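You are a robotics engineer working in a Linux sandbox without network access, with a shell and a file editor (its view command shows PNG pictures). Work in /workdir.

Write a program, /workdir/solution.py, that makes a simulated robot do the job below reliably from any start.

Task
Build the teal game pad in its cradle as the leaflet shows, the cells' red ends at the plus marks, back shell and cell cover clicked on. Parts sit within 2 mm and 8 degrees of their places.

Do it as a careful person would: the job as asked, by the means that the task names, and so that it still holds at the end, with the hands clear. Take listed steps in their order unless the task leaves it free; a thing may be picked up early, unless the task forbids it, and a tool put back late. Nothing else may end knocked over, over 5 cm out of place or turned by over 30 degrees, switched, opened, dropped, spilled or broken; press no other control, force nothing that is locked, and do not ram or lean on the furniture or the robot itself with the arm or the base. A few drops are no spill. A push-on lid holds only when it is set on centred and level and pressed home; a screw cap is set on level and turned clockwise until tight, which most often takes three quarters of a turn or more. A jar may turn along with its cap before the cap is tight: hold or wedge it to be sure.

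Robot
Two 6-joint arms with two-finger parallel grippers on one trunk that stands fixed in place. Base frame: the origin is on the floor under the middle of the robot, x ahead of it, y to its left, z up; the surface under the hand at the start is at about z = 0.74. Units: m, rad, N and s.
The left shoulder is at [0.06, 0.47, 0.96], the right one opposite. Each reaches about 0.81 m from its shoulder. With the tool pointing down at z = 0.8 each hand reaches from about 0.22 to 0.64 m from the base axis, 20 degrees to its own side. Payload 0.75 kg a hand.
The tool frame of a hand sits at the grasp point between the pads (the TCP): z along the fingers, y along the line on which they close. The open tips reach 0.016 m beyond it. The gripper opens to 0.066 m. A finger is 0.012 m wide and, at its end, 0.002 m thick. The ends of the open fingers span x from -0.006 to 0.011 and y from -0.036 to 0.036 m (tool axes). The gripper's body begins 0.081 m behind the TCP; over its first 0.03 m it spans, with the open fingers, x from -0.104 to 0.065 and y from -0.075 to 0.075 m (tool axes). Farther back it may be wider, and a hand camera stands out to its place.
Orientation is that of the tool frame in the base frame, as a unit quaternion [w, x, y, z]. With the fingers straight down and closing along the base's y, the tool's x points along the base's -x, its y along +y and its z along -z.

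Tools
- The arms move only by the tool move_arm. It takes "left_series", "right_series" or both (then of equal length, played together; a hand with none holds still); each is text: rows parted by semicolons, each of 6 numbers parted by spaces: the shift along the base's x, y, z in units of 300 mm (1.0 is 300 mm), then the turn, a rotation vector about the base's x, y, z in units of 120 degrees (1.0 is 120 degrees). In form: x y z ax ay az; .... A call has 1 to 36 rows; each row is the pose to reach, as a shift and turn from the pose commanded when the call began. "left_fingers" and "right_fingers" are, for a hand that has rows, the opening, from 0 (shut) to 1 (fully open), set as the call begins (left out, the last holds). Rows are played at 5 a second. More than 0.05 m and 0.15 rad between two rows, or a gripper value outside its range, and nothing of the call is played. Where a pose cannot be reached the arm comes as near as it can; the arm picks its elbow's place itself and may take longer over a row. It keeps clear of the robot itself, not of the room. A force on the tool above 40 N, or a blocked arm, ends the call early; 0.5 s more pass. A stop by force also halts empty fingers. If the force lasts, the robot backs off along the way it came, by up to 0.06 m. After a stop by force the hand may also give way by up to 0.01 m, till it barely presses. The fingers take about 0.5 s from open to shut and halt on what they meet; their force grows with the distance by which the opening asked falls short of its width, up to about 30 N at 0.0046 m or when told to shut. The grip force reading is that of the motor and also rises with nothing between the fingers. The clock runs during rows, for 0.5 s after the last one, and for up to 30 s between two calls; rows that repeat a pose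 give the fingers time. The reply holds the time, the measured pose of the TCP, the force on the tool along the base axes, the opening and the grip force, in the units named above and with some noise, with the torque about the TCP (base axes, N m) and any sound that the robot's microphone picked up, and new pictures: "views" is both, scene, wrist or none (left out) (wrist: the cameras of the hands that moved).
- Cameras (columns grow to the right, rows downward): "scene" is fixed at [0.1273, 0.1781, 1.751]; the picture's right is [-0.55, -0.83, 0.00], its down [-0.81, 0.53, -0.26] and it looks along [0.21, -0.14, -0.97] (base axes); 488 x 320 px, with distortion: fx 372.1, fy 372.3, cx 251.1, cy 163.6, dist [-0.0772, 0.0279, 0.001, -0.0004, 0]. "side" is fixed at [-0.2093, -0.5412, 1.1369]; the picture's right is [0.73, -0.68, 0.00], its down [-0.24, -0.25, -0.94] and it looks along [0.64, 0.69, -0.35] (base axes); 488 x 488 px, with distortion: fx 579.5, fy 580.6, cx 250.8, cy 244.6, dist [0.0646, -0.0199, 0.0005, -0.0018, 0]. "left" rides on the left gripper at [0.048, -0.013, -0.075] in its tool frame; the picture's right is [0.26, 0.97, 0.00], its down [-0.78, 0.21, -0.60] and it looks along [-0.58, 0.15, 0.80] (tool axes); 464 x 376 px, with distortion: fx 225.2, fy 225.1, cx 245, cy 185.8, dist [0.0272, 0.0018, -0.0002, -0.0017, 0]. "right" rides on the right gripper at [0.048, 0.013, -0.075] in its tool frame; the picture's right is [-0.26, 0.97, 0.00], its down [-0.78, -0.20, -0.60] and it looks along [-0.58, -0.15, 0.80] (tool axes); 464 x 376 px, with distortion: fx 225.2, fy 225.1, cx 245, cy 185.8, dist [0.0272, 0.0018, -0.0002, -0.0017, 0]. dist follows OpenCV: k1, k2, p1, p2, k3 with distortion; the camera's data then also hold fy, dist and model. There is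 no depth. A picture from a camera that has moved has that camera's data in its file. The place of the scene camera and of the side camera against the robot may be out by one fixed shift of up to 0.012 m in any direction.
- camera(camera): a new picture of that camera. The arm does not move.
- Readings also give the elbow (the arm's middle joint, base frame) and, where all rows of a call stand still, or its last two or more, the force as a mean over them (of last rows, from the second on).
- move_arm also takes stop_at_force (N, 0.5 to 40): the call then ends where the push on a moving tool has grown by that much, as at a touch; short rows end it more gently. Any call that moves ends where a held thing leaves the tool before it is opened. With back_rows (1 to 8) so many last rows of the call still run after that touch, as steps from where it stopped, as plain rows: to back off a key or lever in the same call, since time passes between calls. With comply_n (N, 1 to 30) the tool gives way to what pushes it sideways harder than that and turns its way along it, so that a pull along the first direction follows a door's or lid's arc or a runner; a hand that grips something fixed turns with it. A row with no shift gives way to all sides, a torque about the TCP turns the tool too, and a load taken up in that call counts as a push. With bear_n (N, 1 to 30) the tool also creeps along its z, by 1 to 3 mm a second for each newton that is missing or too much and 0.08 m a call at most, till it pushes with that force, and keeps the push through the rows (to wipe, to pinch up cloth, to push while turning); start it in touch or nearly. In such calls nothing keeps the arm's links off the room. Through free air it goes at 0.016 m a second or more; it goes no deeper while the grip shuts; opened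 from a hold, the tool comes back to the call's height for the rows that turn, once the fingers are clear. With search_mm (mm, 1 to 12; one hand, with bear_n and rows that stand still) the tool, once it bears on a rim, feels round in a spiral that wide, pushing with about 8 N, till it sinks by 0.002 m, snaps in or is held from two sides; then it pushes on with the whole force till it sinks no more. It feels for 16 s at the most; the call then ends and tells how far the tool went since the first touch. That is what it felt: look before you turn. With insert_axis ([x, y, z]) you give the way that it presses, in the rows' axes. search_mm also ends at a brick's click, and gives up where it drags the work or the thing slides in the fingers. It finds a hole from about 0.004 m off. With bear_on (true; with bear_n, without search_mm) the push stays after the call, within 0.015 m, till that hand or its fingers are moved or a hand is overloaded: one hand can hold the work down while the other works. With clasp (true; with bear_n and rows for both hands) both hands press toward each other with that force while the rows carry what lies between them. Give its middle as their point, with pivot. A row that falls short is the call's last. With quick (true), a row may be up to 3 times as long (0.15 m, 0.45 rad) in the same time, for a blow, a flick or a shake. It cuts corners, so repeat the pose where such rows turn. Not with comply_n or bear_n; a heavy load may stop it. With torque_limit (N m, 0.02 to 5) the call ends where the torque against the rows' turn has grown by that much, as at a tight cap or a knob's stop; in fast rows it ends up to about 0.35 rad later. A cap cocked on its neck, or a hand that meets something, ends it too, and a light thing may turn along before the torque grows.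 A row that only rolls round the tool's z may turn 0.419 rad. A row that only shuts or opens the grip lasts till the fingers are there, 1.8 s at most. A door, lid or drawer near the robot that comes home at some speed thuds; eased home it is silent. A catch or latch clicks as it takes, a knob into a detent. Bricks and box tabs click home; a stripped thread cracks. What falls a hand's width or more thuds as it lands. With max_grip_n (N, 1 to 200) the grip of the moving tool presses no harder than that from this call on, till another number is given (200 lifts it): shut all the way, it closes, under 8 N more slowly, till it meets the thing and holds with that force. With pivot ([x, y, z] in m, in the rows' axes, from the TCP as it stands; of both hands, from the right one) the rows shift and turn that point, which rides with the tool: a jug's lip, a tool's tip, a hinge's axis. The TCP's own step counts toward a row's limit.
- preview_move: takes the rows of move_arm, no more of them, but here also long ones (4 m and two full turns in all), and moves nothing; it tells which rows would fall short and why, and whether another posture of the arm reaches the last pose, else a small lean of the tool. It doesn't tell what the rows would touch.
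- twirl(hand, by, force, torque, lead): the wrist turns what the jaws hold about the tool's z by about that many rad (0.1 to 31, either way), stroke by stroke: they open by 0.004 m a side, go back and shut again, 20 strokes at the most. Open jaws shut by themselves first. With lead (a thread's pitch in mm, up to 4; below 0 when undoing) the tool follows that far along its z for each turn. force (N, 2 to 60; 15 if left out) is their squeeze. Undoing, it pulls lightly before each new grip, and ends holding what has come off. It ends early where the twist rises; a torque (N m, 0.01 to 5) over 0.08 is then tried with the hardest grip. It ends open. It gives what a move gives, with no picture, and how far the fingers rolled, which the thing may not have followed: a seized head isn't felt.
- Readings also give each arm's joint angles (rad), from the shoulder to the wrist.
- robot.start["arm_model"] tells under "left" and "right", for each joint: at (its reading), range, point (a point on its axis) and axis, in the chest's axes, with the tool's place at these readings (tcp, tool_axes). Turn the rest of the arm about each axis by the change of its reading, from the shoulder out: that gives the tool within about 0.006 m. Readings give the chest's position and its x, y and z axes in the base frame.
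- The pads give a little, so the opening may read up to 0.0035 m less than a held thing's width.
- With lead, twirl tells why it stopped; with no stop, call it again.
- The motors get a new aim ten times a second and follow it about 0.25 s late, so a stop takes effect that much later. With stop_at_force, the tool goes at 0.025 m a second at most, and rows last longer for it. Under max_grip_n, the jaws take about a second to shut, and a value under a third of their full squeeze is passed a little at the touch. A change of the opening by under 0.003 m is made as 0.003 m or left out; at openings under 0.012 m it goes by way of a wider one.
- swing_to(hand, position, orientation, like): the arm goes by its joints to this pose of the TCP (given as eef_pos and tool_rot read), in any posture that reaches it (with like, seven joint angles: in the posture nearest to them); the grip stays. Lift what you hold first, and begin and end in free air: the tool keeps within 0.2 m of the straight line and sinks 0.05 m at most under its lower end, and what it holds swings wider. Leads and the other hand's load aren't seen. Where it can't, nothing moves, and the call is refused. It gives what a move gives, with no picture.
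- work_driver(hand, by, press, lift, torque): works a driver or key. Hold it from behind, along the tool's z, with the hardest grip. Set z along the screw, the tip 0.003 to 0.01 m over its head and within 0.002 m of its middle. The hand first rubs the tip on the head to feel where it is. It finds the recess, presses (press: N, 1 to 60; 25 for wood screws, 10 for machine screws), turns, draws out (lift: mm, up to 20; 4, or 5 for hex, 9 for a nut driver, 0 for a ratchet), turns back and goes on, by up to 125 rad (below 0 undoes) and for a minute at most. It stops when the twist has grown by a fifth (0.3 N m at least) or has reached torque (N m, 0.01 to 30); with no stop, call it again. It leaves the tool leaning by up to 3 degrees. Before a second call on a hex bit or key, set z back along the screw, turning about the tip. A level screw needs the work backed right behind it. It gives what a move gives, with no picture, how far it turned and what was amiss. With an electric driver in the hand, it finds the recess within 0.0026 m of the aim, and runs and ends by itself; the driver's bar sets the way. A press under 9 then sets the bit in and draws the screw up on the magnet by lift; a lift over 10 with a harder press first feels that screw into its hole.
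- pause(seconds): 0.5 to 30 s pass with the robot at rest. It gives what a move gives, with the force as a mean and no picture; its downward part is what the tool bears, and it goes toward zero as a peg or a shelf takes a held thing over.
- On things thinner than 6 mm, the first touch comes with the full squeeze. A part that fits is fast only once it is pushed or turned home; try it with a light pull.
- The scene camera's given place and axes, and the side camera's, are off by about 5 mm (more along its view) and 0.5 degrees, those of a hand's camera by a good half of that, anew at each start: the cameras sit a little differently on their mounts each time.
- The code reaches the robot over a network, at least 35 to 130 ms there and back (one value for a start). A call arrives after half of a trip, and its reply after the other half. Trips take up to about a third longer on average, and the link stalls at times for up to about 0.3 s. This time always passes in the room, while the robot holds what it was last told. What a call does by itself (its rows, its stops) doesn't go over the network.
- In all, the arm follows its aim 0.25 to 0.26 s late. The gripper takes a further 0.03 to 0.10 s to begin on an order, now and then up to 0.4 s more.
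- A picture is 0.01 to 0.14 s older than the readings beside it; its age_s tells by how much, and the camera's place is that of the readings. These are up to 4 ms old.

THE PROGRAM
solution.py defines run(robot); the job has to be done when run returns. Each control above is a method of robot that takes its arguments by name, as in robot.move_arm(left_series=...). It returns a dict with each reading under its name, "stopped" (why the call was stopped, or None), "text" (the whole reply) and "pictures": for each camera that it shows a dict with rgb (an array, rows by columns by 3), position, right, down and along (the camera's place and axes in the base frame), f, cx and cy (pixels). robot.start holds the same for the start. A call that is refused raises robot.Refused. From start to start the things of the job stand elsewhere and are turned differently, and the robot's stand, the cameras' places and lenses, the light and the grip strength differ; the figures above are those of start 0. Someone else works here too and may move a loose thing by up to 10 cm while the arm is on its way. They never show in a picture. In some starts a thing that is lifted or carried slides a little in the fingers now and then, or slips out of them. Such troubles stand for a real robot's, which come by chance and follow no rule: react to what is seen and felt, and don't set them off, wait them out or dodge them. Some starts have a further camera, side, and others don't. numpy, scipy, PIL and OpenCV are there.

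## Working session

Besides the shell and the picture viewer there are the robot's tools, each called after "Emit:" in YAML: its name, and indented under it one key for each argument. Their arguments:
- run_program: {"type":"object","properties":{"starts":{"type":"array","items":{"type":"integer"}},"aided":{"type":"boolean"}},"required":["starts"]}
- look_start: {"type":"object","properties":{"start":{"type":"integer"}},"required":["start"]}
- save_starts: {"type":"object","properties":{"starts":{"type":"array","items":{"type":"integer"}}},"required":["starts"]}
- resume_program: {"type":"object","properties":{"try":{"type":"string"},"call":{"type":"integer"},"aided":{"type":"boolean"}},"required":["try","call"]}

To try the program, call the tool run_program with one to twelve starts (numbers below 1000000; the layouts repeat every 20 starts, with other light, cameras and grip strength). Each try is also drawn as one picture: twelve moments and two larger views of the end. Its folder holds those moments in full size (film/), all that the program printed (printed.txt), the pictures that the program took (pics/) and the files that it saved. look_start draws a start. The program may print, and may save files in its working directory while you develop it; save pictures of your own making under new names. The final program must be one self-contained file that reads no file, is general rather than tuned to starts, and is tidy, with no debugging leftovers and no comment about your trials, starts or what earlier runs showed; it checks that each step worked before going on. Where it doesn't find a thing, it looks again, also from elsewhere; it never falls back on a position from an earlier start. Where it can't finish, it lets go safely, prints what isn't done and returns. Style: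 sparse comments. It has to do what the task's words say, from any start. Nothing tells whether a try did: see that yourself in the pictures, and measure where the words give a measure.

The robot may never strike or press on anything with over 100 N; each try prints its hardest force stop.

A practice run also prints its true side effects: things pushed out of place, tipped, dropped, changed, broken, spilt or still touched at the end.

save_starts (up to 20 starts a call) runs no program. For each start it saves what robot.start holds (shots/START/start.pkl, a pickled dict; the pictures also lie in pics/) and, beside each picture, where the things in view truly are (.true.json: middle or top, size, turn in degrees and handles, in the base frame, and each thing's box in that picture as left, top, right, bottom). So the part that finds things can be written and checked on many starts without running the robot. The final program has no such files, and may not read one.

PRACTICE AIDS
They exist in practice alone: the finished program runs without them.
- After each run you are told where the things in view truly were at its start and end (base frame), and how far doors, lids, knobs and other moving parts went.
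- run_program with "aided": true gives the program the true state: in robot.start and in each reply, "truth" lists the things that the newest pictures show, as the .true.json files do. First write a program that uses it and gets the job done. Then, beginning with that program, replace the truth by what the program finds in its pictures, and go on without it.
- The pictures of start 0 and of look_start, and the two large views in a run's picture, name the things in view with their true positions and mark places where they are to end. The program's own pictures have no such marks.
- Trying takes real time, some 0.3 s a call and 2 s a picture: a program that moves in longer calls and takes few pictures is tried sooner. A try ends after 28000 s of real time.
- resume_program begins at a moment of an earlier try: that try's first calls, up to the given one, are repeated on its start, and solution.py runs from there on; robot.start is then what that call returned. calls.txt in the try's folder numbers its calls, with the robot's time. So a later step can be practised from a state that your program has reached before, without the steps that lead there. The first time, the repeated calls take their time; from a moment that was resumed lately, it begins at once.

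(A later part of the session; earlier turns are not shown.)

```bash
cd /workdir && cat src/c_vision.py src/d_fingers.py src/e_parts.py
```

```text
# ---------------------------------------------------------------- pictures

class Picture:
    """One picture of a hand camera, with the camera's pose in the base frame."""

    def __init__(self, shot):
        self.rgb = np.ascontiguousarray(shot['rgb'])
        self.size = np.array(self.rgb.shape[1::-1])
        self.focal = np.array([shot['f'], shot.get('fy', shot['f'])], float)
        self.centre = np.array([shot['cx'], shot['cy']], float)
        self.dist = np.array(shot.get('dist', np.zeros(5)), float)
        u, _, vt = np.linalg.svd(np.array([shot['right'], shot['down'], shot['along']]).T)
        self.read = pose(np.array(shot['position']) * 1000, u @ vt)
        self.pose = self.read.copy()
        self.tones = 12 * np.sqrt(self.smooth + 12)
        self.masked = np.zeros(self.rgb.shape[:2], np.uint8)
        self.gain = np.ones(3, np.float32)

    @property
    def smooth(self):
        return cv2.GaussianBlur(self.rgb.astype(np.float32), (0, 0), 0.7)

    def colours(self, pixels):
        """Hue in degrees, saturation and value at the pixels."""
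        rgb = ((sample(self.tones, pixels) / 12) ** 2 - 12) * self.gain / 255
        return cv2.cvtColor(rgb.reshape(1, -1, 3), cv2.COLOR_RGB2HSV).reshape(rgb.shape)

    @cached_property
    def edge_maps(self):
        """For eight directions, how clear an edge across that direction lies near each pixel."""
        gx, gy = (cv2.Sobel(self.tones, cv2.CV_32F, *order) / 8 for order in ((1, 0), (0, 1)))
        slopes = [np.linalg.norm(gx * np.cos(a) + gy * np.sin(a), axis=2) for a in np.arange(8) * np.pi / 8]
        pure = [np.maximum(slopes[k] - slopes[k - 4], 0).astype(np.float32) for k in range(8)]
        return np.array([cv2.dilate(255 * m / (m + 4), np.ones((3, 3))) for m in pure], np.uint8)

    def project(self, points):
        """Pixels of points given in the camera's frame."""
        k1, k2, p1, p2 = self.dist[:4]
        x, y = (np.clip(points[..., k] / np.maximum(points[..., 2], 1), -3, 3) for k in (0, 1))
        r = x * x + y * y
        gain = 1 + r * (k1 + r * k2)
        return np.stack([x * gain + 2 * p1 * x * y + p2 * (r + 2 * x * x),
                         y * gain + 2 * p2 * x * y + p1 * (r + 2 * y * y)], -1) * self.focal + self.centre

    def pixels(self, points):
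        return self.project(carry(inverse(self.pose), points))

    def rays(self, pixels):
        K = np.array([[self.focal[0], 0, self.centre[0]], [0, self.focal[1], self.centre[1]], [0, 0, 1]])
        flat = cv2.undistortPoints(np.asarray(pixels, float).reshape(-1, 1, 2), K, self.dist).reshape(-1, 2)
        return unit(np.c_[flat, np.ones(len(flat))]) @ self.pose[:3, :3].T

    def on_plane(self, pixels, height):
        rays, eye = self.rays(pixels), self.pose[:3, 3]
        return eye + rays * ((height - eye[2]) / np.minimum(rays[:, 2], -0.05))[:, None]

    def framed(self, pixels, margin=3):
        return ((pixels >= margin) & (pixels < self.size - margin - 1)).all(-1)

    def clear(self, pixels, margin=3):
        """Which pixels lie in the picture and beside the fingers."""
        at = np.clip(pixels + 0.5, 0, self.size - 1).astype(int)
        return self.framed(pixels, margin) & (self.masked[at[..., 1], at[..., 0]] == 0)


def sample(image, pixels):
    flat = pixels.reshape(-1, pixels.shape[-2], 2).astype(np.float32)
    values = cv2.remap(image, flat, None, cv2.INTER_LINEAR, borderMode=cv2.BORDER_REPLICATE)
    return values.reshape(pixels.shape[:-1] + image.shape[2:])


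def visible_edges(picture, shape, T, others=()):
    """Indices of the shape's edge points that the picture shows; poses are in the camera's frame."""
    k = shape.facing(inverse(T)[:3, 3])
    k = k[picture.clear(picture.project(carry(T, shape.points[k])))]
    for other, U in others:
        back = inverse(U)
        k = k[~other.hides(carry(back @ T, shape.points[k] + 0.45 * shape.free[k]), back[:3, 3])]
    return k


def distinct_edges(picture, shape, T, k):
    """Drops the creases that run so close to another edge that the picture cannot part them."""
    _, uv, normals = edge_frames(picture, T, shape.points[k], shape.tangents[k])
    way = inverse(T)[:3, 3] - shape.points[k]
    crease = ((way * shape.first[k]).sum(1) > 0) == ((way * shape.second[k]).sum(1) > 0)
    a, b = cKDTree(uv).query_pairs(4.5, output_type='ndarray').T
    a, b = np.r_[a, b], np.r_[b, a]
    apart = abs(((uv[a] - uv[b]) * normals[a]).sum(1))
    crowded = (apart > 0.5) & (apart < 3.5) & (abs((normals[a] * normals[b]).sum(1)) > 0.9) & crease[a]
    crowded &= abs(((shape.points[k[a]] - shape.points[k[b]]) * unit(shape.first + shape.second)[k[a]]).sum(1)) > 0.4
    return np.delete(k, a[crowded])


def edge_frames(picture, T, points, tangents):
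    """Camera-frame points, their pixels and the edges' normals in the picture."""
    P = carry(T, points)
    uv = picture.project(P)
    along = unit(picture.project(P + 0.1 * tangents @ T[:3, :3].T) - uv)
    return P, uv, along[:, ::-1] * (1, -1)


def nearest_edges(picture, uv, normals, spread):
    """For each pixel the offset along its normal to the likeliest edge, and that edge's strength."""
    reach = np.ceil(2.2 * spread + 1.5)
    t = np.arange(-reach, reach + 0.25, 0.5)
    line = uv[:, None] + normals[:, None] * t[:, None]
    side = normals[:, None, ::-1] * (1, -1)
    profile = sum(sample(picture.tones, line + k * side) for k in (-1.2, 0, 1.2)) / 3
    slope = np.linalg.norm(profile[:, 2:] - profile[:, :-2], axis=2)
    left, mid, right = slope[:, :-2], slope[:, 1:-1], slope[:, 2:]
    peaks = (mid >= left) & (mid > right) & picture.clear(line[:, 2:-2], 1)
    worth = peaks * mid ** 2 / (mid ** 2 + 6 ** 2) * mid ** 0.3 * np.exp(-0.5 * (t[2:-2] / spread) ** 2)
    rows, best = np.arange(len(uv)), worth.argmax(1)
    a, b, c = left[rows, best], mid[rows, best], right[rows, best]
    offset = t[2:-2][best] + 0.25 * (a - c) / np.minimum(a - 2 * b + c, -1e-6)
    found = worth[rows, best] > 0
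    return np.where(found, offset, 0), b * found


def pixel_motion(picture, T, P, normals):
    """How far a nudge of T moves the points P along their normals, in pixels."""
    across = normals * picture.focal / P[:, 2:]
    by_point = np.c_[across, -(across * P[:, :2]).sum(1) / P[:, 2]]
    return np.c_[by_point, np.cross(P - T[:3, 3], by_point)]


def edge_equations(picture, T, points, tangents, spread):
    """Residuals in pixels, their weights, and their derivatives by a nudge of T."""
    P, uv, normals = edge_frames(picture, T, points, tangents)
    offset, strength = nearest_edges(picture, uv, normals, spread)
    return offset, strength ** 2 / (strength ** 2 + 5 ** 2), pixel_motion(picture, T, P, normals)


@dataclass
class Sighting:
    """A pose fitted in one picture, with its information matrix and the share of edges that bear it out."""
    picture: Picture
    pose: np.ndarray
    information: np.ndarray
    support: float
    count: int

    def __post_init__(self):
        self.camera = self.picture.pose.copy()
        self.pose = pose(self.pose[:3, 3], spin(spin_of(self.pose)))


def doubt(across, height, tilt, yaw):
    """An information matrix from standard deviations in mm and degrees."""
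    return np.diag(np.r_[across, across, height, np.radians([tilt, tilt, yaw])] ** -2.0)


def both(R):
    return np.kron(np.eye(2), R)


def fit(picture, shape, start, prior, spreads=(4, 2.5, 1.5, 1, 0.8), others=(), mean=None):
    """Moves the shape from its start till its edges lie on the picture's; all poses are in the base frame."""
    back = inverse(picture.pose)
    axes = both(back[:3, :3])
    T, mean, prior = back @ start, back @ (start if mean is None else mean), axes @ prior @ axes.T
    others = [(other, back @ U) for other, U in others]
    for index, spread in enumerate(spreads):
        if index % 2 == 0:
            k = distinct_edges(picture, shape, T, visible_edges(picture, shape, T, others))
            if len(k) < 12:
                return Sighting(picture, start, np.zeros((6, 6)), 0.0, 0)
            k = k[::len(k) // 600 + 1]
        for _ in range(2):
            offset, weight, J = edge_equations(picture, T, shape.points[k], shape.tangents[k], spread)
            step, pull = np.zeros(6), prior @ difference(mean, T)
            for _ in range(3):
                w = weight / (1 + ((offset - J @ step) / (0.6 * spread + 0.1)) ** 2) ** 2
                H = J.T @ (J * w[:, None])
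                step = np.linalg.solve(H + prior, J.T @ (w * offset) + pull)
            T = nudged(T, step)
    support = (weight * np.exp(-0.5 * ((offset - J @ step) / 0.7) ** 2)).mean()
    return Sighting(picture, picture.pose @ T, axes.T @ H @ axes, support, len(k))


def sweep(picture, shape, T, radius, others=()):
    """The level shift of T within the radius at which its edges best meet the picture's: (merit, pose)."""
    back = inverse(picture.pose)
    k = visible_edges(picture, shape, back @ T, [(other, back @ U) for other, U in others])
    if len(k) < 12:
        return 0.0, T
    k = k[::len(k) // 120 + 1]
    P, uv, normals = edge_frames(picture, back @ T, shape.points[k], shape.tangents[k])
    motion = np.stack([picture.project(P + back[:3, axis]) - uv for axis in (0, 1)])
    pitch = 1.5 / np.linalg.norm(motion, axis=2).mean()
    line = np.arange(-(radius // pitch), radius // pitch + 1) * pitch
    shifts = np.stack(np.meshgrid(line, line), -1).reshape(-1, 2)
    shifts = shifts[np.linalg.norm(shifts, axis=1) <= radius]
    at = np.clip(uv + 0.5 + np.tensordot(shifts, motion, 1), 0, picture.size - 1).astype(int)
    direction = np.round(np.arctan2(normals[:, 1], normals[:, 0]) * 8 / np.pi).astype(int) % 8
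    column, row = at[..., 0], at[..., 1]
    merit = np.where(picture.masked[row, column], 50, picture.edge_maps[direction, row, column]).mean(1) / 255
    merit *= 1 - 0.08 * (shifts ** 2).sum(1) / max(radius, 1) ** 2
    best = merit.argmax()
    return merit[best], shifted(T, np.r_[shifts[best], 0])


# ---------------------------------------------------------------- fingers

TIP = np.array([3.9, 0.0, 16.5])


def finger_section(z):
    """The corners of the +y finger's cross section at this z of the tool, with the fingers shut."""
    back = TIP[2] - z
    return np.array([(x, y, z) for x in (8.8 + 0.199 * back, -1 - 0.365 * back) for y in (0.102 * back - 0.12, 1.92 + 0.442 * back)])


FINGER_PIECES = [np.vstack([finger_section(16.5), finger_section(-40)]),
                 np.array([(x, y, z) for x, z in ((20, -39), (25.5, -45), (25, -53), (19.5, -60), (19.5, -76), (-30, -68),
                                                  (-21.6, -40)) for y in (1.7 - 0.102 * z, 27.5 - 0.15 * (z + 39))])]


def finger_skin():
    rows = []
    for z in (16.5, 15, 13, 11, 8, 5, 1, -4, -10, -18, -28, -40):
        near_in, near_out, far_in, far_out = finger_section(z)
        rows += [np.linspace(near_in, far_in, 5), np.linspace(near_out, far_out, 5)]
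    return np.vstack(rows)


def box_skin(low, high):
    return np.array(list(itertools.product(*(np.linspace(a, b, int((b - a) / 25) + 2) for a, b in zip(low, high)))))


FINGER_SKIN = finger_skin()
BODY = np.vstack([box_skin((-35, -75, -111), (35, 75, -81)), box_skin((-104, -30, -130), (-60, 30, -85)),
                  box_skin((35, -35, -111), (68, 35, -78)), box_skin((-35, -40, -200), (35, 40, -200))[::2]])


def on_fingers(points, gap):
    """Points of the +y finger, on both fingers at this opening."""
    return np.stack([(points + Y * gap / 2) * (1, side, 1) for side in (1, -1)])


def mask_fingers(picture, mount, gap):
    picture.masked[:] = 0
    for piece in FINGER_PIECES:
        for corners in on_fingers(piece, gap):
            points = carry(inverse(mount), (corners[:, None] + corners).reshape(-1, 3) / 2)
            points[:, 2] = np.maximum(points[:, 2], 0.5 * np.linalg.norm(points[:, :2], axis=1))
            hull = cv2.convexHull(np.round(picture.project(points) * 8).astype(np.int32))
            cv2.fillConvexPoly(picture.masked, hull, 1, shift=3)
    picture.masked = cv2.dilate(picture.masked, cv2.getStructuringElement(cv2.MORPH_ELLIPSE, (5, 5)))


def finger_outline():
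    """Points on the edges of the open fingers that the camera sees against the room, their directions, and points inside."""
    near_in, near_out, far_in, _ = finger_section(TIP[2])
    base = finger_section(-38)
    lines = [(near_out, base[1], 16), (near_in, far_in, 8), (far_in, base[2], 18)]
    points = np.vstack([np.linspace(a, b, n + 3)[2:-1] for a, b, n in lines])
    ahead = points + np.vstack([np.tile(unit(b - a), (n, 1)) for a, b, n in lines])
    inner = np.tile(finger_section(0).mean(0), (len(points), 1))
    points, ahead, inner = (on_fingers(p, FULL_GAP).reshape(-1, 3) for p in (points, ahead, inner))
    return points, ahead - points, inner


def measure_mount(pictures, nominal):
    """The camera's pose on the hand, from the outline that the open fingers keep through all the pictures."""
    points, tangents, inner = finger_outline()
    camera = pictures[0]
    image = np.percentile([p.smooth.mean(2) for p in pictures], 65, axis=0).astype(np.float32)
    T = mean = inverse(nominal)
    prior = doubt(3, 3, 0.35, 0.35) * 0.1
    for spread in (14, 9, 6, 4, 2.5, 1.5, 1.5, 1.5):
        P, uv, normals = edge_frames(camera, T, points, tangents)
        normals *= np.sign(((uv - camera.project(carry(T, inner))) * normals).sum(1))[:, None]
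        t = np.arange(-2.5 * spread - 2, 2.5 * spread + 2.1, 0.5)
        profile = sample(image, uv[:, None] + normals[:, None] * t[:, None])
        rise = profile[:, 2:] - profile[:, :-2]
        worth = rise * np.exp(-0.5 * (t[1:-1] / spread / 1.5) ** 2) / (profile[:, :-2] + 20) ** (spread > 2)
        best = np.clip(worth.argmax(1), 1, len(t) - 4)
        a, b, c = (rise[np.arange(len(uv)), best + k] for k in (-1, 0, 1))
        offset = t[best + 1] + np.clip(0.25 * (a - c) / np.minimum(a - 2 * b + c, -1e-6), -0.5, 0.5)
        J, step = pixel_motion(camera, T, P, normals), np.zeros(6)
        for _ in range(4):
            w = (b > 2) * camera.framed(uv) / (1 + ((offset - J @ step) / (0.5 * spread)) ** 2)
            step = np.linalg.solve(J.T @ (J * w[:, None]) + prior, J.T @ (w * offset) + prior @ difference(mean, T))
        T = nudged(T, step)
    trace('mount', w.mean(), difference(inverse(T), nominal) * [1, 1, 1, 57, 57, 57])  # dev
    return inverse(T)


# ---------------------------------------------------------------- parts

ROUND = 24
KEY_HOLES = {'pink': (-57.5, 0), 'orange': (-43, 14.5), 'purple': (-28.5, 0), 'white': (-43, -14.5)}
OUTLINE, HOLLOW = rect(176, 60, corner=16.5), rect(170.8, 54.8, corner=13.9)


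@dataclass
class Grip:
    """Two faces to pinch: the point between them, the line across, and how far the tips should pass the point."""
    centre: tuple
    across: np.ndarray
    width: float
    reach: float
    cost: float = 0.0


@dataclass(eq=False)
class Kind:
    """A kind of part; it looks the same after a 1/turns turn about its z."""
    name: str
    shape: Shape
    turns: int = 1
    grips: tuple = ()
    squeeze: float = 20.0
    down: tuple = (0, 0, -1)
    level: float = TABLE

    @cached_property
    def symmetries(self):
        return np.array([turned(Z, 360 * k / self.turns) for k in range(self.turns)])

    @cached_property
    def rests(self):
        """The poses in which it lies steady on a level plane through the origin, the usual one first."""
        centre = self.shape.centroid
        faces = ConvexHull(self.shape.corners - centre).equations
        feet = -faces[:, :3] * faces[:, 3:]
        faces = sorted(faces[(feet @ faces[:, :3].T + faces[:, 3]).max(1) < 0.02], key=lambda face: -face[:3] @ self.down)
        found = []
        for *down, depth in faces:
            if depth > 1.32 * faces[0][3] and all(angle(S[:3, :3] @ down, -R[2, :3]) > 9 for R in found for S in self.symmetries):
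                R = Rotation.align_vectors(-Z, down)[0].as_matrix()
                found.append(pose(-depth * Z - R @ centre, R))
        return found

    @cached_property
    def grasps(self):
        """Tool poses in the part's frame, with their widths and costs."""
        found = []
        for grip, sign in itertools.product(self.grips, (1, -1)):
            across = sign * grip.across
            fingers = on_fingers(FINGER_SKIN, grip.width + 2.4).reshape(-1, 3)
            for R, back in itertools.product(about(across, np.radians(np.arange(0, 360, 6))), (0, 0.3, 0.6, 0.9)):
                R = np.c_[np.cross(across, R @ -Z), across, R @ -Z]
                G = pose(grip.centre - R @ (TIP - Z * grip.reach * (1 - back)), R)
                if not self.shape.inside(carry(G, fingers + Z * 0.8)).any():
                    found.append((G, grip.width, grip.cost + 1.5 * back + 2 * back ** 2))
        return [np.array(column) for column in zip(*found)]


def front_shell():
    holes = [disc(12.4, *at) for at in KEY_HOLES.values()] + [plus(28.6, 10.3, 43)]
    holes += [rect(11.7, 7.7, x, -10) for x in (-12, 12)]
    wall = np.vstack([[(-57.1, 30)], np.roll(OUTLINE, -7, 0), [(57.1, 30), (57.1, 27.4)],
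                      np.roll(HOLLOW, -7, 0)[::-1], [(-57.1, 27.4)]])
    prisms = [Prism(OUTLINE, -2.4, 0, 'teal', holes), Prism(OUTLINE, 0, 1.8, 'teal', [HOLLOW]),
              Prism(wall, 1.8, 10.5, 'teal'), Prism(rect(69.8, 2.6, 0, 28.7), 1.8, 10.5, 'teal'),
              Prism(rect(6, 6, -43), 0, 11.3, 'teal'), Prism(rect(6, 6, 0, -10), 0, 11.3, 'teal')]
    for side in (-1, 1):
        prisms += [Prism(disc(19, 74.5 * side), 0, 6.6, 'teal', [disc(14.4, 74.5 * side)]),
                   Prism(disc(7.6, 16 * side, 19.5), 0, 12.9, 'teal'), Prism(disc(3.6, 16 * side, 19.5), 12.9, 18.9, 'teal')]
    return Kind('front shell', Shape(*prisms, spacing=1.5))


def round_key(colour):
    shape = Shape(Prism(disc(11.1), 0, 6, colour), Prism(disc(15.1), 6, 7.1, colour), Prism(disc(10.9), 7.1, 14.5, colour))
    return Kind(colour + ' key', shape, ROUND, (Grip((0, 0, 12), Y, 10.9, 3), Grip((0, 0, 2.4), Y, 11.1, 2.4, 1)))


def contact_pad(name, outline, dots, turns, grips):
    prisms = [Prism(disc(4.9, *at), 2.9, 3.9, 'black') for at in dots]
    return Kind(name, Shape(Prism(outline, 0, 3.9, 'pad', [rect(6.6, 6.6)]), *prisms), turns, grips, 10, level=TABLE + 14)


def circuit_board():
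    prisms = [Prism(rect(126, 48, corner=3.5), 0, 1.6, 'green', [disc(4.8, x, 19.5) for x in (-16, 16)]),
              Prism(rect(56.2, 37.6, 0, -3.25), 1.6, 3.7, 'holder'),
              Prism(rect(14.4, 14.4, -46.1), 1.6, 2.6, 'black'), Prism(rect(15.6, 17.8, 52.1), 1.6, 4.2, 'steel')]
    for side in (-1, 1):
        prisms += [Prism(rect(2.4, 37.6, 26.9 * side, -3.25), 1.6, 12.85, 'holder'),
                   Prism(plus(9.5, 2.6, 35.1, 8.8 * side - 3.25), 0.6, 1.6, 'holder')]
        prisms += [Prism(rect(5.9, 2.4, 18 * side, 17.6 * k - 3.25), 3.7, 10.5, 'holder') for k in (-1, 0, 1)]
    grips = [Grip((0, y, 9), X, 56.2, 4, cost) for y, cost in ((-3.25, 0), (-11, 0.7), (4.5, 0.7))]
    grips += [Grip((x, -3.25, 8.5), Y, 37.6, 4, 3) for x in (-22.5, 22.5)]
    return Kind('board', Shape(*prisms, spacing=1.5), 1, grips)


FRONT = front_shell()
CRADLE = Kind('cradle', Shape(Prism(rect(200, 84), -14.5, -10, 'wood'), *[
    Prism(rect(24, 70, x), -10, 2, 'wood') for x in (-80, 80)], spacing=4))
KEYS = {colour: round_key(colour) for colour in KEY_HOLES}
MENU = Kind('menu key', Shape(Prism(rect(10.8, 6.7), 0, 5.2, 'grey'), Prism(rect(14.1, 10.05), 5.2, 6.4, 'grey'),
                              Prism(rect(11.3, 7.35), 6.4, 13.5, 'grey')), 2,
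            (Grip((0, 0, 11.2), Y, 7.35, 3), Grip((0, 0, 11.2), X, 11.3, 3), Grip((0, 0, 2), Y, 6.7, 2, 1), Grip((0, 0, 2), X, 10.8, 2, 1)))
CROSS = Kind('cross key', Shape(Prism(plus(27.2, 9), 0, 7.4, 'black', drawn='none'), Prism(disc(34.1), 7.4, 8.6, 'black'),
                                Prism(disc(25.6), 8.6, 16, 'black'), Prism(rect(5.95, 5.95), 16, 18.8, 'black')), 4,
             [Grip((0, 0, 13.6), spin(Z * a) @ Y, 25.6, 3) for a in np.arange(6) * np.pi / 12] + [Grip((0, 0, 3), Y, 27.2, 3, 1)])
MOTOR = Kind('motor', Shape(Prism(disc(13.6), 0, 17, 'steel'), Prism(disc(3), 17, 18.3, 'steel', drawn='none'),
                            Prism(disc(12.5), 18.3, 23.9, 'brass')), ROUND, (Grip((0, 0, 15), Y, 13.6, 4), Grip((0, 0, 8), Y, 13.6, 4, 1)))
SHOULDER = Kind('shoulder key', Shape(Prism(rect(31.7, 6.9, 0, 3.1), 0, 14.2, 'black'), Prism(rect(21.4, 3.7, 0, -2.2), 1.8, 8.2, 'black'),
                                      Prism(rect(26.6, 1.7, 0, -4.9), 0, 8.2, 'black')), 1,
                (Grip((0, 4, 11), X, 31.7, 4), Grip((0, 3.1, 12), Y, 6.9, 2.6, 1.5)))
SQUARE = contact_pad('square pad', rect(42, 42, corner=10.4), [(14.5, 0), (0, 14.5), (-14.5, 0), (0, -14.5)], 4,
                     (Grip((0, 0, 2.2), Y, 42, 2.4),))
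NARROW = contact_pad('narrow pad', rect(38, 15.1, corner=4.4), [(12, 0), (-12, 0)], 2,
                     (Grip((0, 0, 2.2), Y, 15.1, 3), Grip((0, 0, 2.2), X, 38, 3, 1)))
BOARD = circuit_board()
CELL = Kind('cell', Shape(Prism(disc(14.15), -24.3, 15, 'yellow'), Prism(disc(14.15), 15, 24.3, 'red'),
                          Prism(disc(5), 24.3, 25.3, 'steel', drawn='none')), ROUND,
            [Grip((0, 0, z), Y, 14.15, 3, abs(z) / 8) for z in (0, -5, 5)], down=(1, 0, 0))
BACK = Kind('back shell', Shape(Prism(OUTLINE, 0, 21.6, 'teal', [HOLLOW]),
                                Prism(OUTLINE, 21.6, 24, 'teal', [rect(57.6, 43.6)], 'top'), spacing=1.5), 2,
            [Grip((x, 0, 19), Y, 60, 6, abs(x) / 20) for x in (0, -20, 20)] + [Grip((58.4, y, 22), X, 59.2, 5, 3) for y in (0, -8, 8)],
            level=TABLE + 1.5)
COVER = Kind('cover', Shape(Prism(rect(56.6, 42.6), 0, 2.2, 'black', drawn='none'),
                            Prism(rect(63, 49, corner=4.6), 2.2, 9.3, 'black'), spacing=1.5), 2,
             [Grip((x, 0, 7), Y, 49, 3, abs(x) / 8) for x in (0, -10, 10)])


@dataclass(eq=False)
class Step:
    """A part's seat in the front shell's frame, and how far it slides in."""
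    kind: Kind
    seat: np.ndarray
    stroke: float
    base: Kind = FRONT
    force: float = 0.0


STEPS = [*(Step(KEYS[colour], pose((*at, -6)), 6) for colour, at in KEY_HOLES.items()),
         *(Step(MENU, pose((x, -10, -5.2)), 5.2) for x in (-12, 12)), Step(CROSS, pose((43, 0, -7.4)), 7.4),
         *(Step(MOTOR, pose((x, 0, 0)), 6.6) for x in (-74.5, 74.5)),
         *(Step(SHOULDER, pose((x, 30.9, 0)), 10.5) for x in (-46, 46)),
         Step(SQUARE, pose((-43, 0, 8.5)), 4.5), Step(SQUARE, pose((43, 0, 8.5)), 3), Step(NARROW, pose((0, -10, 8.5)), 4.5),
         Step(BOARD, pose((0, 0, 12.9)), 6),
         *(Step(CELL, turned(Y, 90, (-0.5, y, 23.7)), 8, BOARD, 20) for y in (5.55, -12.05)),
         Step(BACK, pose((0, 0, 10.5)), 3, FRONT, 28), Step(COVER, pose((0, 0, 32.3)), 2.2, BACK, 28)]


@dataclass(eq=False)
class Thing:
    kind: Kind
    pose: np.ndarray
    step: Step = None
    local: np.ndarray = None

    @property
    def middle(self):
        return carry(self.pose, self.kind.shape.middle)
```

```bash
cd /workdir && cat src/f_calibration.py src/g_planning.py src/h_search.py
```

```text
# ---------------------------------------------------------------- calibration

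def trust(sighting):
    """The sighting's information, less what the play of the arm and the bias of edges take away."""
    lever = np.eye(6)
    lever[:3, 3:] = np.cross(np.eye(3), sighting.pose[:3, 3] - sighting.camera[:3, 3]).T
    play = lever @ np.diag([0.5] * 3 + [0.0025] * 3) ** 2 @ lever.T + np.diag([0, 0, 0, 0.012, 0.012, 0.003]) ** 2
    return np.linalg.solve(np.eye(6) + sighting.information @ play, sighting.information)


def seen_pose(sighting):
    """Where the sighting puts the thing under the present calibration."""
    picture = sighting.picture
    return picture.arm.tool_at(picture.q) @ picture.arm.mount @ inverse(sighting.camera) @ sighting.pose


def calibrate(arms, landmarks):
    """Finds the joints' zero errors from landmarks, each (expected pose, its information, sightings)."""
    poses = [expected for expected, _, _ in landmarks]
    size = 6 * (len(arms) + len(landmarks))
    stiffness = np.array([25, 12, 12, 45, 45, 45.0]) ** -2 * 1e6
    for turn in range(6):
        H, g = np.zeros((size, size)), np.zeros(size)
        for index, arm in enumerate(arms):
            own = np.arange(6) + 6 * index
            H[own, own], g[own] = stiffness, -stiffness * arm.errors
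        for index, (expected, prior, sightings) in enumerate(landmarks):
            own = np.arange(6) + 6 * (len(arms) + index)
            H[np.ix_(own, own)] += prior
            g[own] += prior @ difference(expected, poses[index])
            for sighting in sightings:
                arm, q, seen = sighting.picture.arm, sighting.picture.q, seen_pose(sighting)
                riding = inverse(arm.tool_at(q)) @ seen
                by_joint = np.array([difference(T @ riding, seen) for T in arm.tool_at(q + 1e-5 * np.eye(6))]).T * 1e5
                J, miss, W = np.c_[-by_joint, np.eye(6)], difference(seen, poses[index]), trust(sighting)
                W = W / (1 + (turn > 1) * (miss @ W @ miss) / 20)
                used = np.r_[np.arange(6) + 6 * arms.index(arm), own]
                H[np.ix_(used, used)] += J.T @ W @ J
                g[used] += J.T @ W @ miss
        step = np.linalg.solve(H, g).reshape(-1, 6)
        for arm, change in zip(arms, step):
            arm.errors = arm.errors + change
        poses = [nudged(T, change) for T, change in zip(poses, step[len(arms):])]
    return poses


# ---------------------------------------------------------------- planning

MAT = np.array([390.0, 640.0])
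TRUNK = 176.0
PICK_STROKE, RELEASE_STROKE = 11.0, 3.5
HAND_CORNERS = np.vstack([BODY[ConvexHull(BODY).vertices], on_fingers(finger_section(TIP[2]), FULL_GAP)[:, 1::2].reshape(-1, 3)])
VIEW_TURNS = np.array([aimed((0, 0, 0), yaw, lean) @ turned(X, side) for yaw, lean, side in itertools.product(
    range(0, 360, 20), range(-30, 61, 6), range(-24, 25, 12))])


class Relief:
    """The heights of the known things round a spot, a cell to the millimetre."""
    HALF = 230
    MARGINS = ((0, 0.2, 12), (1, 0.5, 2.5), (2, 0.8, 1.2), (3, 1.1, 0.6), (5, 1.4, 0.3))

    def __init__(self, things, spot):
        self.origin = spot[:2] - self.HALF
        self.heights = np.full((2 * self.HALF,) * 2, TABLE, np.float32)
        for thing in things:
            points = carry(thing.pose, thing.kind.shape.skin[0])
            np.maximum.at(self.heights, self.cells(points), points[:, 2].astype(np.float32))
        self.widened = {}

    def cells(self, points):
        at = np.clip(points[..., :2] - self.origin, 0, 2 * self.HALF - 1).astype(int)
        return at[..., 0], at[..., 1]

    def above(self, points, radius):
        """How far the points lie above the highest thing within the radius."""
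        if radius not in self.widened:
            form = cv2.MORPH_ELLIPSE if radius < 8 else cv2.MORPH_RECT
            self.widened[radius] = cv2.dilate(self.heights, cv2.getStructuringElement(form, (2 * radius + 1,) * 2))
        return points[..., 2] - self.widened[radius][self.cells(points)]

    def crowding(self, tools, widths, stroke):
        """A cost for each tool pose that grows as the hand comes near things."""
        cost = np.zeros(len(tools))
        for width in np.unique(widths):
            same = widths == width
            hand = np.vstack([on_fingers(FINGER_SKIN, min(gap, FULL_GAP)).reshape(-1, 3) for gap in (width, width + stroke)])
            points = carry_all(tools[same], hand)
            for radius, margin, price in self.MARGINS:
                cost[same] += price * np.clip(margin - self.above(points, radius).min(1), 0, 3 if radius == 0 else 1)
        room = self.above(carry_all(tools, BODY), 16).min(1)
        return cost + np.where(room < 6, np.inf, 6 * np.exp(-np.maximum(room, 0) / 10))


def strain(arm, tools):
    """A cost for each tool pose that grows toward the limits of the arm, the trunk and the leaflets behind the mat."""
    q = arm.joints_for(tools)
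    spare = np.minimum(q - LOWEST, HIGHEST - q)
    cost = (np.array([2, 2, 4, 2, 3, 4]) * np.exp(-np.maximum(spare, 0) / (0.1, 0.04, 0.12, 0.2, 0.12, 0.12))).sum(-1)
    x, y, z = np.moveaxis(carry_all(tools, HAND_CORNERS), -1, 0)
    behind = x - (arm.mat[0] + MAT[0] / 2) - 0.5 * (z - TABLE) + 30 * (abs(y - arm.mat[1]) > MAT[1] / 2 + 90)
    cost += np.clip(behind.max(1) / 15 + 1, 0, 2.5) ** 2
    barred = (x < TRUNK) | (np.hypot(x - arm.shoulder[0], y - arm.shoulder[1]) < 165)
    barred |= (abs(y - arm.mat[1]) > MAT[1] / 2 + 40) & (z < TABLE + 45) & (HAND_CORNERS[:, 2] < 0)
    return np.where((spare < (0.05, 0.01, 0.03, 0.1, 0.05, 0.1)).any(-1) | barred.any(1), np.inf, cost)


def grasp_costs(arm, kind, poses, relief, stroke):
    """The cost of each grasp of the part in each of the poses, and the tool's poses for them."""
    grasps, widths, _ = kind.grasps
    tools = poses[:, None] @ grasps
    cost = np.full(tools.shape[:2], np.inf)
    lean = np.degrees(np.arccos(np.clip(-tools[..., 2, 2], -1, 1)))
    k = np.nonzero((lean < 56) & (abs(tools[..., 2, 1]) < 0.6))
    if len(k[0]):
        sight = np.degrees(np.arccos(-tools[k][:, 2, :3] @ unit(TIP - arm.mount[:3, 3])))
        tilt = np.degrees(np.arcsin(tools[k][:, 2, 1]))
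        cost[k] = (lean[k] / 28) ** 2 + (np.maximum(sight - 22, 0) / 26) ** 2 + (tilt / 15) ** 2
        cost[k] += np.maximum(strain(arm, tools[k]), strain(arm, lifted(tools[k], 65)))
    k = np.nonzero(cost < 25)
    if len(k[0]):
        cost[k] += relief.crowding(tools[k], widths[k[1]], stroke)
    return np.where(cost < 25, cost, np.inf), tools


def cheapest(cost, tools):
    best = cost.argmin(0), np.arange(cost.shape[1])
    return cost[best], tools[best]


@dataclass
class Transfer:
    """One grasp that takes a thing from where it lies to its seat or to a spot on the mat."""
    cost: float
    arm: Arm
    thing: Thing
    number: int
    pick: np.ndarray
    put: np.ndarray
    seats: bool

    def __post_init__(self):
        self.grasp, self.width, _ = (column[self.number] for column in self.thing.kind.grasps)


def plan_transfer(arms, things, thing, goal, spots, detour):
    """The best first leg toward the goal: straight there, or to a free spot from which the thing is taken anew."""
    kind, others = thing.kind, [other for other in things if other is not thing]
    here, own = Relief(others, thing.middle), kind.grasps[2]
    picks = [cheapest(*grasp_costs(arm, kind, thing.pose @ kind.symmetries, here, PICK_STROKE)) for arm in arms]
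    options, puts = [], []
    if goal is not None:
        there = Relief(others, goal[:3, 3])
        puts = [cheapest(*grasp_costs(arm, kind, goal @ kind.symmetries, there, RELEASE_STROKE)) for arm in arms]
    for arm, (first, pick), (second, put) in zip(arms, picks, puts):
        total = own + first + 1.5 * second
        k = total.argmin()
        options.append(Transfer(total[k], arm, thing, k, pick[k], put[k], True))
    floor = min([(own + 1.5 * second).min() for second, _ in puts], default=0) + min((own + first).min() for first, _ in picks)
    if options and min(option.cost for option in options) <= floor + detour:
        return min(options, key=lambda option: option.cost)
    for spot in spots():
        poses = np.array([turned(Z, yaw, (*spot, TABLE)) @ kind.rests[0] for yaw in range(0, 360, 15)])
        there = Relief(others, poses[0, :3, 3])
        stops = [grasp_costs(arm, kind, poses, there, PICK_STROKE) for arm in arms]
        onward = np.min([(own + cost + 1.5 * second).min(1) for (cost, _), (second, _) in zip(stops, puts)] or [np.zeros(24)], 0)
        for arm, (first, pick), (cost, tools) in zip(arms, picks, stops):
            total = detour + 0.5 * own + first + 0.6 * cost + onward[:, None]
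            j, k = np.unravel_index(total.argmin(), total.shape)
            options.append(Transfer(total[j, k], arm, thing, k, pick[k], tools[j, k], False))
    return min(options, key=lambda option: option.cost)


def viewpoint(arm, target, distance, ray, yaw=None):
    """A pose from which the hand's camera sees the target, about along the ray: (cost, pose)."""
    tools = VIEW_TURNS.copy()
    rays = tools[:, :3, :3] @ unit([-0.4, -0.1 * arm.sign, 0.92])
    tools[:, :3, 3] = target - distance * rays - tools[:, :3, :3] @ arm.mount[:3, 3]
    low = np.maximum(SAFE_HEIGHT - carry_all(tools, HAND_CORNERS)[..., 2].min(1), 0)
    tools[:, :3, 3] -= rays * (low / np.maximum(-rays[:, 2], 0.3))[:, None]
    cost = strain(arm, tools) + (angle(rays, ray) / 16) ** 2 + low / 60
    if yaw is None:
        cost += 0.3 * abs(arm.joints_for(tools) - arm.q).max(1)
    else:
        cost += (angle(tools[:, :3, 1], aimed(target, yaw)[:3, 1]) / 25) ** 2
    return cost.min(), tools[cost.argmin()]


# ---------------------------------------------------------------- search

# Ranges of hue, saturation and value.
COLOURS = {'orange': (19, 33, 0.68, 1, 0.35, 1), 'purple': (258, 290, 0.25, 1, 0.25, 1), 'pink': (-33, -10, 0.3, 0.7, 0.4, 1),
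           'white': (0, 360, 0, 0.14, 0.5, 1), 'grey': (0, 360, 0, 0.13, 0.3, 0.62), 'black': (0, 360, 0, 0.11, 0, 0.25),
           'brass': (37, 50, 0.5, 1, 0.2, 1), 'yellow': (39, 53, 0.55, 1, 0.35, 1), 'red': (-8, 12, 0.5, 1, 0.25, 1),
           'green': (95, 154, 0.2, 1, 0.15, 0.5), 'holder': (0, 360, 0, 0.26, 0.42, 1), 'pad': (0, 360, 0, 0.18, 0.43, 1),
           'teal': (163, 184, 0.34, 1, 0.2, 1), 'mat': (208, 235, 0.17, 0.5, 0.22, 0.55)}
MAT_COLOUR = np.array([67, 76, 92])
PITCH = 2.0
BENCH = np.stack(np.meshgrid(np.arange(150, 850, PITCH), np.arange(-580, 540, PITCH), indexing='ij'), -1)


def likeness(hsv, colour):
    h0, h1, s0, s1, v0, v1 = COLOURS[colour]
    hue, saturation, value = np.moveaxis(hsv, -1, 0)
    misses = ((abs((hue - (h0 + h1) / 2 + 180) % 360 - 180) - (h1 - h0) / 2) / 4,
              np.maximum(s0 - saturation, saturation - s1) / (0.035 + 0.007 / (value + 0.01)),
              np.maximum(v0 - value, value - v1) / (0.02 + 0.08 * value))
    return np.exp(-0.5 * sum(np.maximum(miss, 0) ** 2 for miss in misses))


def balance(views, mat):
    """Sets each view's gains so that the mat has its standard colour."""
    points = BENCH[::5, ::5][(abs(BENCH[::5, ::5] - mat) < MAT / 2 - 30).all(2)]
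    points, logs = np.c_[points, np.full(len(points), TABLE)], {}
    for view in views:
        pixels = view.pixels(points)
        shown = view.clear(pixels) & (unit(points - view.pose[:3, 3]) @ view.pose[:3, 2] > 0.5)
        logs[view] = np.log(sample(view.smooth, pixels)[shown] + 1)
    for view in views:
        usual = np.median(np.vstack([own for other, own in logs.items() if other.arm is view.arm]), 0)
        alike = logs[view][np.ptp(logs[view] - usual, axis=1) < 0.25]
        view.gain = (MAT_COLOUR / np.exp(np.median(alike, 0) if len(alike) > 40 else usual)).astype(np.float32)


def bench_cells(points):
    at = np.clip(np.round((points[..., :2] - BENCH[0, 0]) / PITCH), 0, np.array(BENCH.shape[:2]) - 1).astype(int)
    return at[..., 0], at[..., 1]


def mosaic(views, colour, height):
    """For each cell of the bench, how well the views agree that the colour lies there at this height."""
    size = BENCH.shape[1::-1]
    coarse = cv2.resize(BENCH, (size[0] // 5, size[1] // 5))
    coarse = np.dstack([coarse, np.full(coarse.shape[:2], height)])
    total, weights = np.zeros(BENCH.shape[:2]), np.full(BENCH.shape[:2], 1e-3)
    for view in views:
        way = view.pose[:3, 3] - coarse
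        weight = unit(way)[..., 2] ** 6 * 200 ** 2 / (way ** 2).sum(-1) * (way @ view.pose[:3, 2] < -30)
        pixels = cv2.resize(view.pixels(coarse).astype(np.float32), size)
        weight = cv2.resize(weight, size)
        used = weight > 0.002
        used[used] = view.clear(pixels[used])
        total[used] += weight[used] * likeness(view.colours(pixels)[used], colour)
        weights[used] += weight[used]
    return (total / weights).astype(np.float32)


def peaks(response, count, apart):
    """The cells of the highest peaks."""
    top = (response == cv2.dilate(response, np.ones((2 * int(apart / PITCH) + 1,) * 2))) & (response > 0.25 * max(response.max(), 0.1))
    return np.argwhere(top)[np.argsort(-response[top])[:count]]


def plan_view(shape, T):
    """For each colour that the shape shows from above: its cells, its height and the cells round about."""
    points, colours = carry(T, shape.skin[0]), np.array([p.colour for p in shape.prisms])[shape.skin[2] - 1]
    half = int(np.linalg.norm(points[:, :2], axis=1).max() / PITCH) + 6
    top = np.full((2 * half + 1,) * 2, -1)
    order = np.argsort(points[:, 2])
    top[tuple(np.round(points[order, :2] / PITCH).astype(int).T + half)] = order
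    near = cv2.dilate((top >= 0).astype(np.uint8), cv2.getStructuringElement(cv2.MORPH_ELLIPSE, (9, 9))) > 0
    return {name: (own, points[top[own], 2].mean(), near & ~own)
            for name in COLOURS if (own := (top >= 0) & (colours[top] == name)).sum() > 0.12 * (top >= 0).sum()}


def screens(things, thing):
    """The shapes and poses of the other things that may hide this one."""
    return [(other.kind.shape, other.pose) for other in things if other is not thing and other.kind is not CRADLE
            and np.linalg.norm(other.middle - thing.middle) < other.kind.shape.radius + thing.kind.shape.radius + 25]


def paint(picture, shape, T, others=()):
    """How well the picture has the shape's colours where the shape would show."""
    points, normals, numbers = (a[::len(a) // 500 + 1] for a in shape.skin)
    eye = carry(inverse(T), picture.pose[:3, 3])
    weight = np.maximum((normals * unit(eye - points)).sum(1), 0) * (0.25 + np.maximum(normals @ T[2, :3], 0) ** 2)
    pixels = picture.pixels(carry(T, points))
    weight *= picture.clear(pixels) & ~shape.hides(points + 0.7 * normals, eye)
    for other, U in others:
        weight *= ~other.hides(carry(inverse(U) @ T, points), carry(inverse(U), picture.pose[:3, 3]))
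    hsv, names = picture.colours(pixels), np.array([p.colour for p in shape.prisms])[numbers - 1]
    shares = [(np.sqrt(weight[own].sum()), np.average(likeness(hsv[own], name), weights=weight[own]))
              for name in COLOURS if weight[own := names == name].sum() > 2]
    return np.average([share for _, share in shares], weights=[size for size, _ in shares]) if shares else 0.0


def ranked(views, middle, radius, others):
    """The views that show the spot, the best first."""
    points = middle + np.c_[disc(1.4 * radius)[::4], np.zeros(8)]

    def worth(view):
        eye = view.pose[:3, 3]
        shown = view.clear(view.pixels(points)) & ((points - eye) @ view.pose[:3, 2] > 30)
        for other, U in others:
            shown &= ~other.hides(carry(inverse(U), points), carry(inverse(U), eye))
        return shown.mean() ** 2 * (eye - middle)[2] ** 0.5 / np.linalg.norm(eye - middle) ** 1.5

    worths = np.array([worth(view) for view in views])
    return [views[k] for k in np.argsort(-worths) if worths[k] > 0.3 * worths.max()]


def looseness(kind, T, across, height, tilt, yaw):
    """A prior for a fit that keeps a round part from rolling about its own axis."""
    prior = doubt(across, height, tilt, yaw)
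    prior[3:, 3:] += (kind.turns == ROUND) * 1e5 * np.outer(T[:3, 2], T[:3, 2])
    return prior


@dataclass
class Find:
    score: float
    thing: Thing
    sightings: list


def examine(views, kind, guess, others, height=1.5, tilt=0.7):
    """Fits a guess in several views and tells how well they bear out the pose that they agree on."""
    loose, T, information, sightings = looseness(kind, guess, 6, height, tilt, 10), guess, np.zeros((6, 6)), []
    for view in views:
        start = sweep(view, kind.shape, T, 3, others)[1]
        seen = fit(view, kind.shape, start, loose, (3, 2, 1.5, 1), others, T)
        sightings.append(seen)
        weight = trust(seen) * seen.support ** 2
        information += weight
        T = nudged(T, np.linalg.solve(information + 0.1 * loose, weight @ difference(seen.pose, T)))
    tight, scores = looseness(kind, T, 0.5, 0.5, 0.3, 1.5), []
    for view in views:
        seen = fit(view, kind.shape, T, tight, (1.5, 1), others)
        scores.append(seen.support * np.sqrt(paint(view, kind.shape, seen.pose, others)))
    return Find(np.mean(sorted(scores)[len(scores) // 4:]) * min(1, 0.6 + 0.2 * len(scores)), Thing(kind, T), sightings)


def overlap(thing, other):
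    points, normals, _ = (a[::7] for a in thing.kind.shape.skin)
    return (other.kind.shape.inside(carry(inverse(other.pose) @ thing.pose, points - 0.6 * normals)) > 0).mean() > 0.15


def likely_spots(views, kind, rests, area, count):
    """Where the bench has the colours of the part: for each spot the poses that could lie there."""
    shape, images, poses, responses = kind.shape, {}, [], []
    for rest in rests:
        for yaw in np.arange(0, 360 / (kind.turns if abs(rest[2, 2]) > 0.999 else 1), np.clip(300 / shape.radius, 6, 20)):
            poses.append(turned(Z, yaw) @ rest)
            matches = [np.zeros(area.shape, np.float32)]
            for name, (own, height, beside) in plan_view(shape, poses[-1]).items():
                if name not in images:
                    images[name] = mosaic(views, name, kind.level + 0.9 * height)
                matches.append(cv2.filter2D(images[name], -1, own / own.sum() - beside / beside.sum()))
            responses.append(np.clip(255 * area * sum(matches) / max(len(matches) - 1, 1), 0, 255).astype(np.uint8))
    responses, spots = np.array(responses), []
    for row, column in peaks(responses.max(0) / 255, count, 0.8 * shape.radius):
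        there = responses[:, max(row - 1, 0):row + 2, max(column - 1, 0):column + 2].max((1, 2))
        spots.append([shifted(poses[k], np.r_[BENCH[row, column], kind.level]) for k in np.flatnonzero(there > 0.8 * there.max())])
    return spots


def leanings(T):
    """Poses in which a flat thing at T may lean on something."""
    for axis, degrees in ((X, 0), (X, 11), (X, -11), (X, 24), (X, -24), (Y, 9), (Y, -9)):
        yield lifted(T @ turned(axis, degrees), (24 if axis is X else 60) * abs(np.sin(np.radians(degrees))))


def settled(thing):
    """The pose nearest to the thing's in which it lies the usual way on its level."""
    kind = thing.kind
    T = turned(Z, heading(thing.pose @ inverse(kind.rests[0]))) @ lifted(kind.rests[0], kind.level)
    return shifted(T, (thing.middle - carry(T, kind.shape.middle)) * (1, 1, 0))


def footing(things, thing):
    """The thing, lifted onto whatever is known to lie under it."""
    points = carry(thing.pose, thing.kind.shape.skin[0])
    return Thing(thing.kind, lifted(thing.pose, max(0, -np.percentile(Relief(things, thing.middle).above(points, 0), 25) + 1)))


def search(views, kind, things, area, anyhow=False):
    """The likeliest places of a kind of part, the best first; the area weighs each cell of the bench."""
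    shape, found = kind.shape, []
    for guesses in likely_spots(views, kind, kind.rests if anyhow else kind.rests[:1], area, 4 if shape.radius > 60 else 12):
        thing = Thing(kind, guesses[0])
        if anyhow:
            rise = footing(things, thing).middle[2] - thing.middle[2]
            guesses = [lifted(T, height) for T in guesses for height in {0, rise, TABLE - kind.level}]
            thing = Thing(kind, lifted(thing.pose, rise))
        if kind is BOARD:
            guesses = [U for T in guesses for U in leanings(T)]
        others = screens(things, thing)
        good = ranked(views, thing.middle, shape.radius, others)[:4]
        if not good:
            continue
        swept = sorted((sweep(good[0], shape, T, 4 + shape.radius / 8, others) for T in guesses), key=lambda item: -item[0])
        for _, T in swept[:min(6, 1 + len(swept) // 5)]:
            found.append(examine(good, kind, T, others, *((8, 8) if kind is BOARD else (4, 6) if anyhow else (1.5, 0.7))))
            if found[-1].score < 0.15:
                break
    for find in found:
        find.score *= area[bench_cells(find.thing.middle)]
    return assign(found, things, lambda kind: len(found))


def assign(finds, things, wanted):
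    """The best of the finds that leave each other and the things room, as many of each kind as are wanted."""
    chosen = []
    for find in sorted(finds, key=lambda find: -find.score):
        kind, taken = find.thing.kind, [other.thing for other in chosen]
        if sum(other.kind is kind for other in taken) < wanted(kind) and not any(
                overlap(find.thing, other) for other in things + taken):
            chosen.append(find)
    return chosen


def search_area(mat, things):
    """How likely a loose part is in each cell: most on the mat, but for its stud, and less round about."""
    x, y = np.moveaxis(BENCH - mat, -1, 0)
    area = np.select([(x < -260) | (x > 300) | (y < -500) | (y > 400) | (BENCH[..., 0] < TRUNK),
                      (x > 210) | (y > 335) | (y < -430), y < -335, np.hypot(x - 180, y + 305) < 9], [0, 0.7, 0.9, 0.65], 1)
    for thing in things:
        if thing.kind is not BOARD:
            area[bench_cells(carry(thing.pose, thing.kind.shape.skin[0]))] = 0
    return area


def find_mat(views):
    """The middle of the blue mat and a map of where it lies bare."""
    bare = mosaic(views, 'mat', TABLE)
    response = cv2.blur(bare, tuple(int(side / PITCH) | 1 for side in MAT[::-1]), borderType=cv2.BORDER_CONSTANT)
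    return BENCH[np.unravel_index(response.argmax(), response.shape)], bare


def needed(kind):
    return sum(step.kind is kind for step in STEPS)


def find_parts(views, mat, things, groups):
    """Finds the parts group by group; the kinds of one group compete for the places."""
    finds = []
    for group in groups:
        known = things + [find.thing for find in finds]
        area = search_area(mat, known)
        rivals = [find for kind in group for find in search(views, kind, known, area) if find.score > 0.25]
        finds += assign(rivals, known, needed)
        for kind in group:  # dev
            trace('found', kind.name, *[f"{f.score:.2f}{'*' if any(f is g for g in finds) else ''}@{f.thing.middle.round().astype(int)}" for f in rivals if f.thing.kind is kind][:needed(kind) + 2])  # dev
    return finds
```

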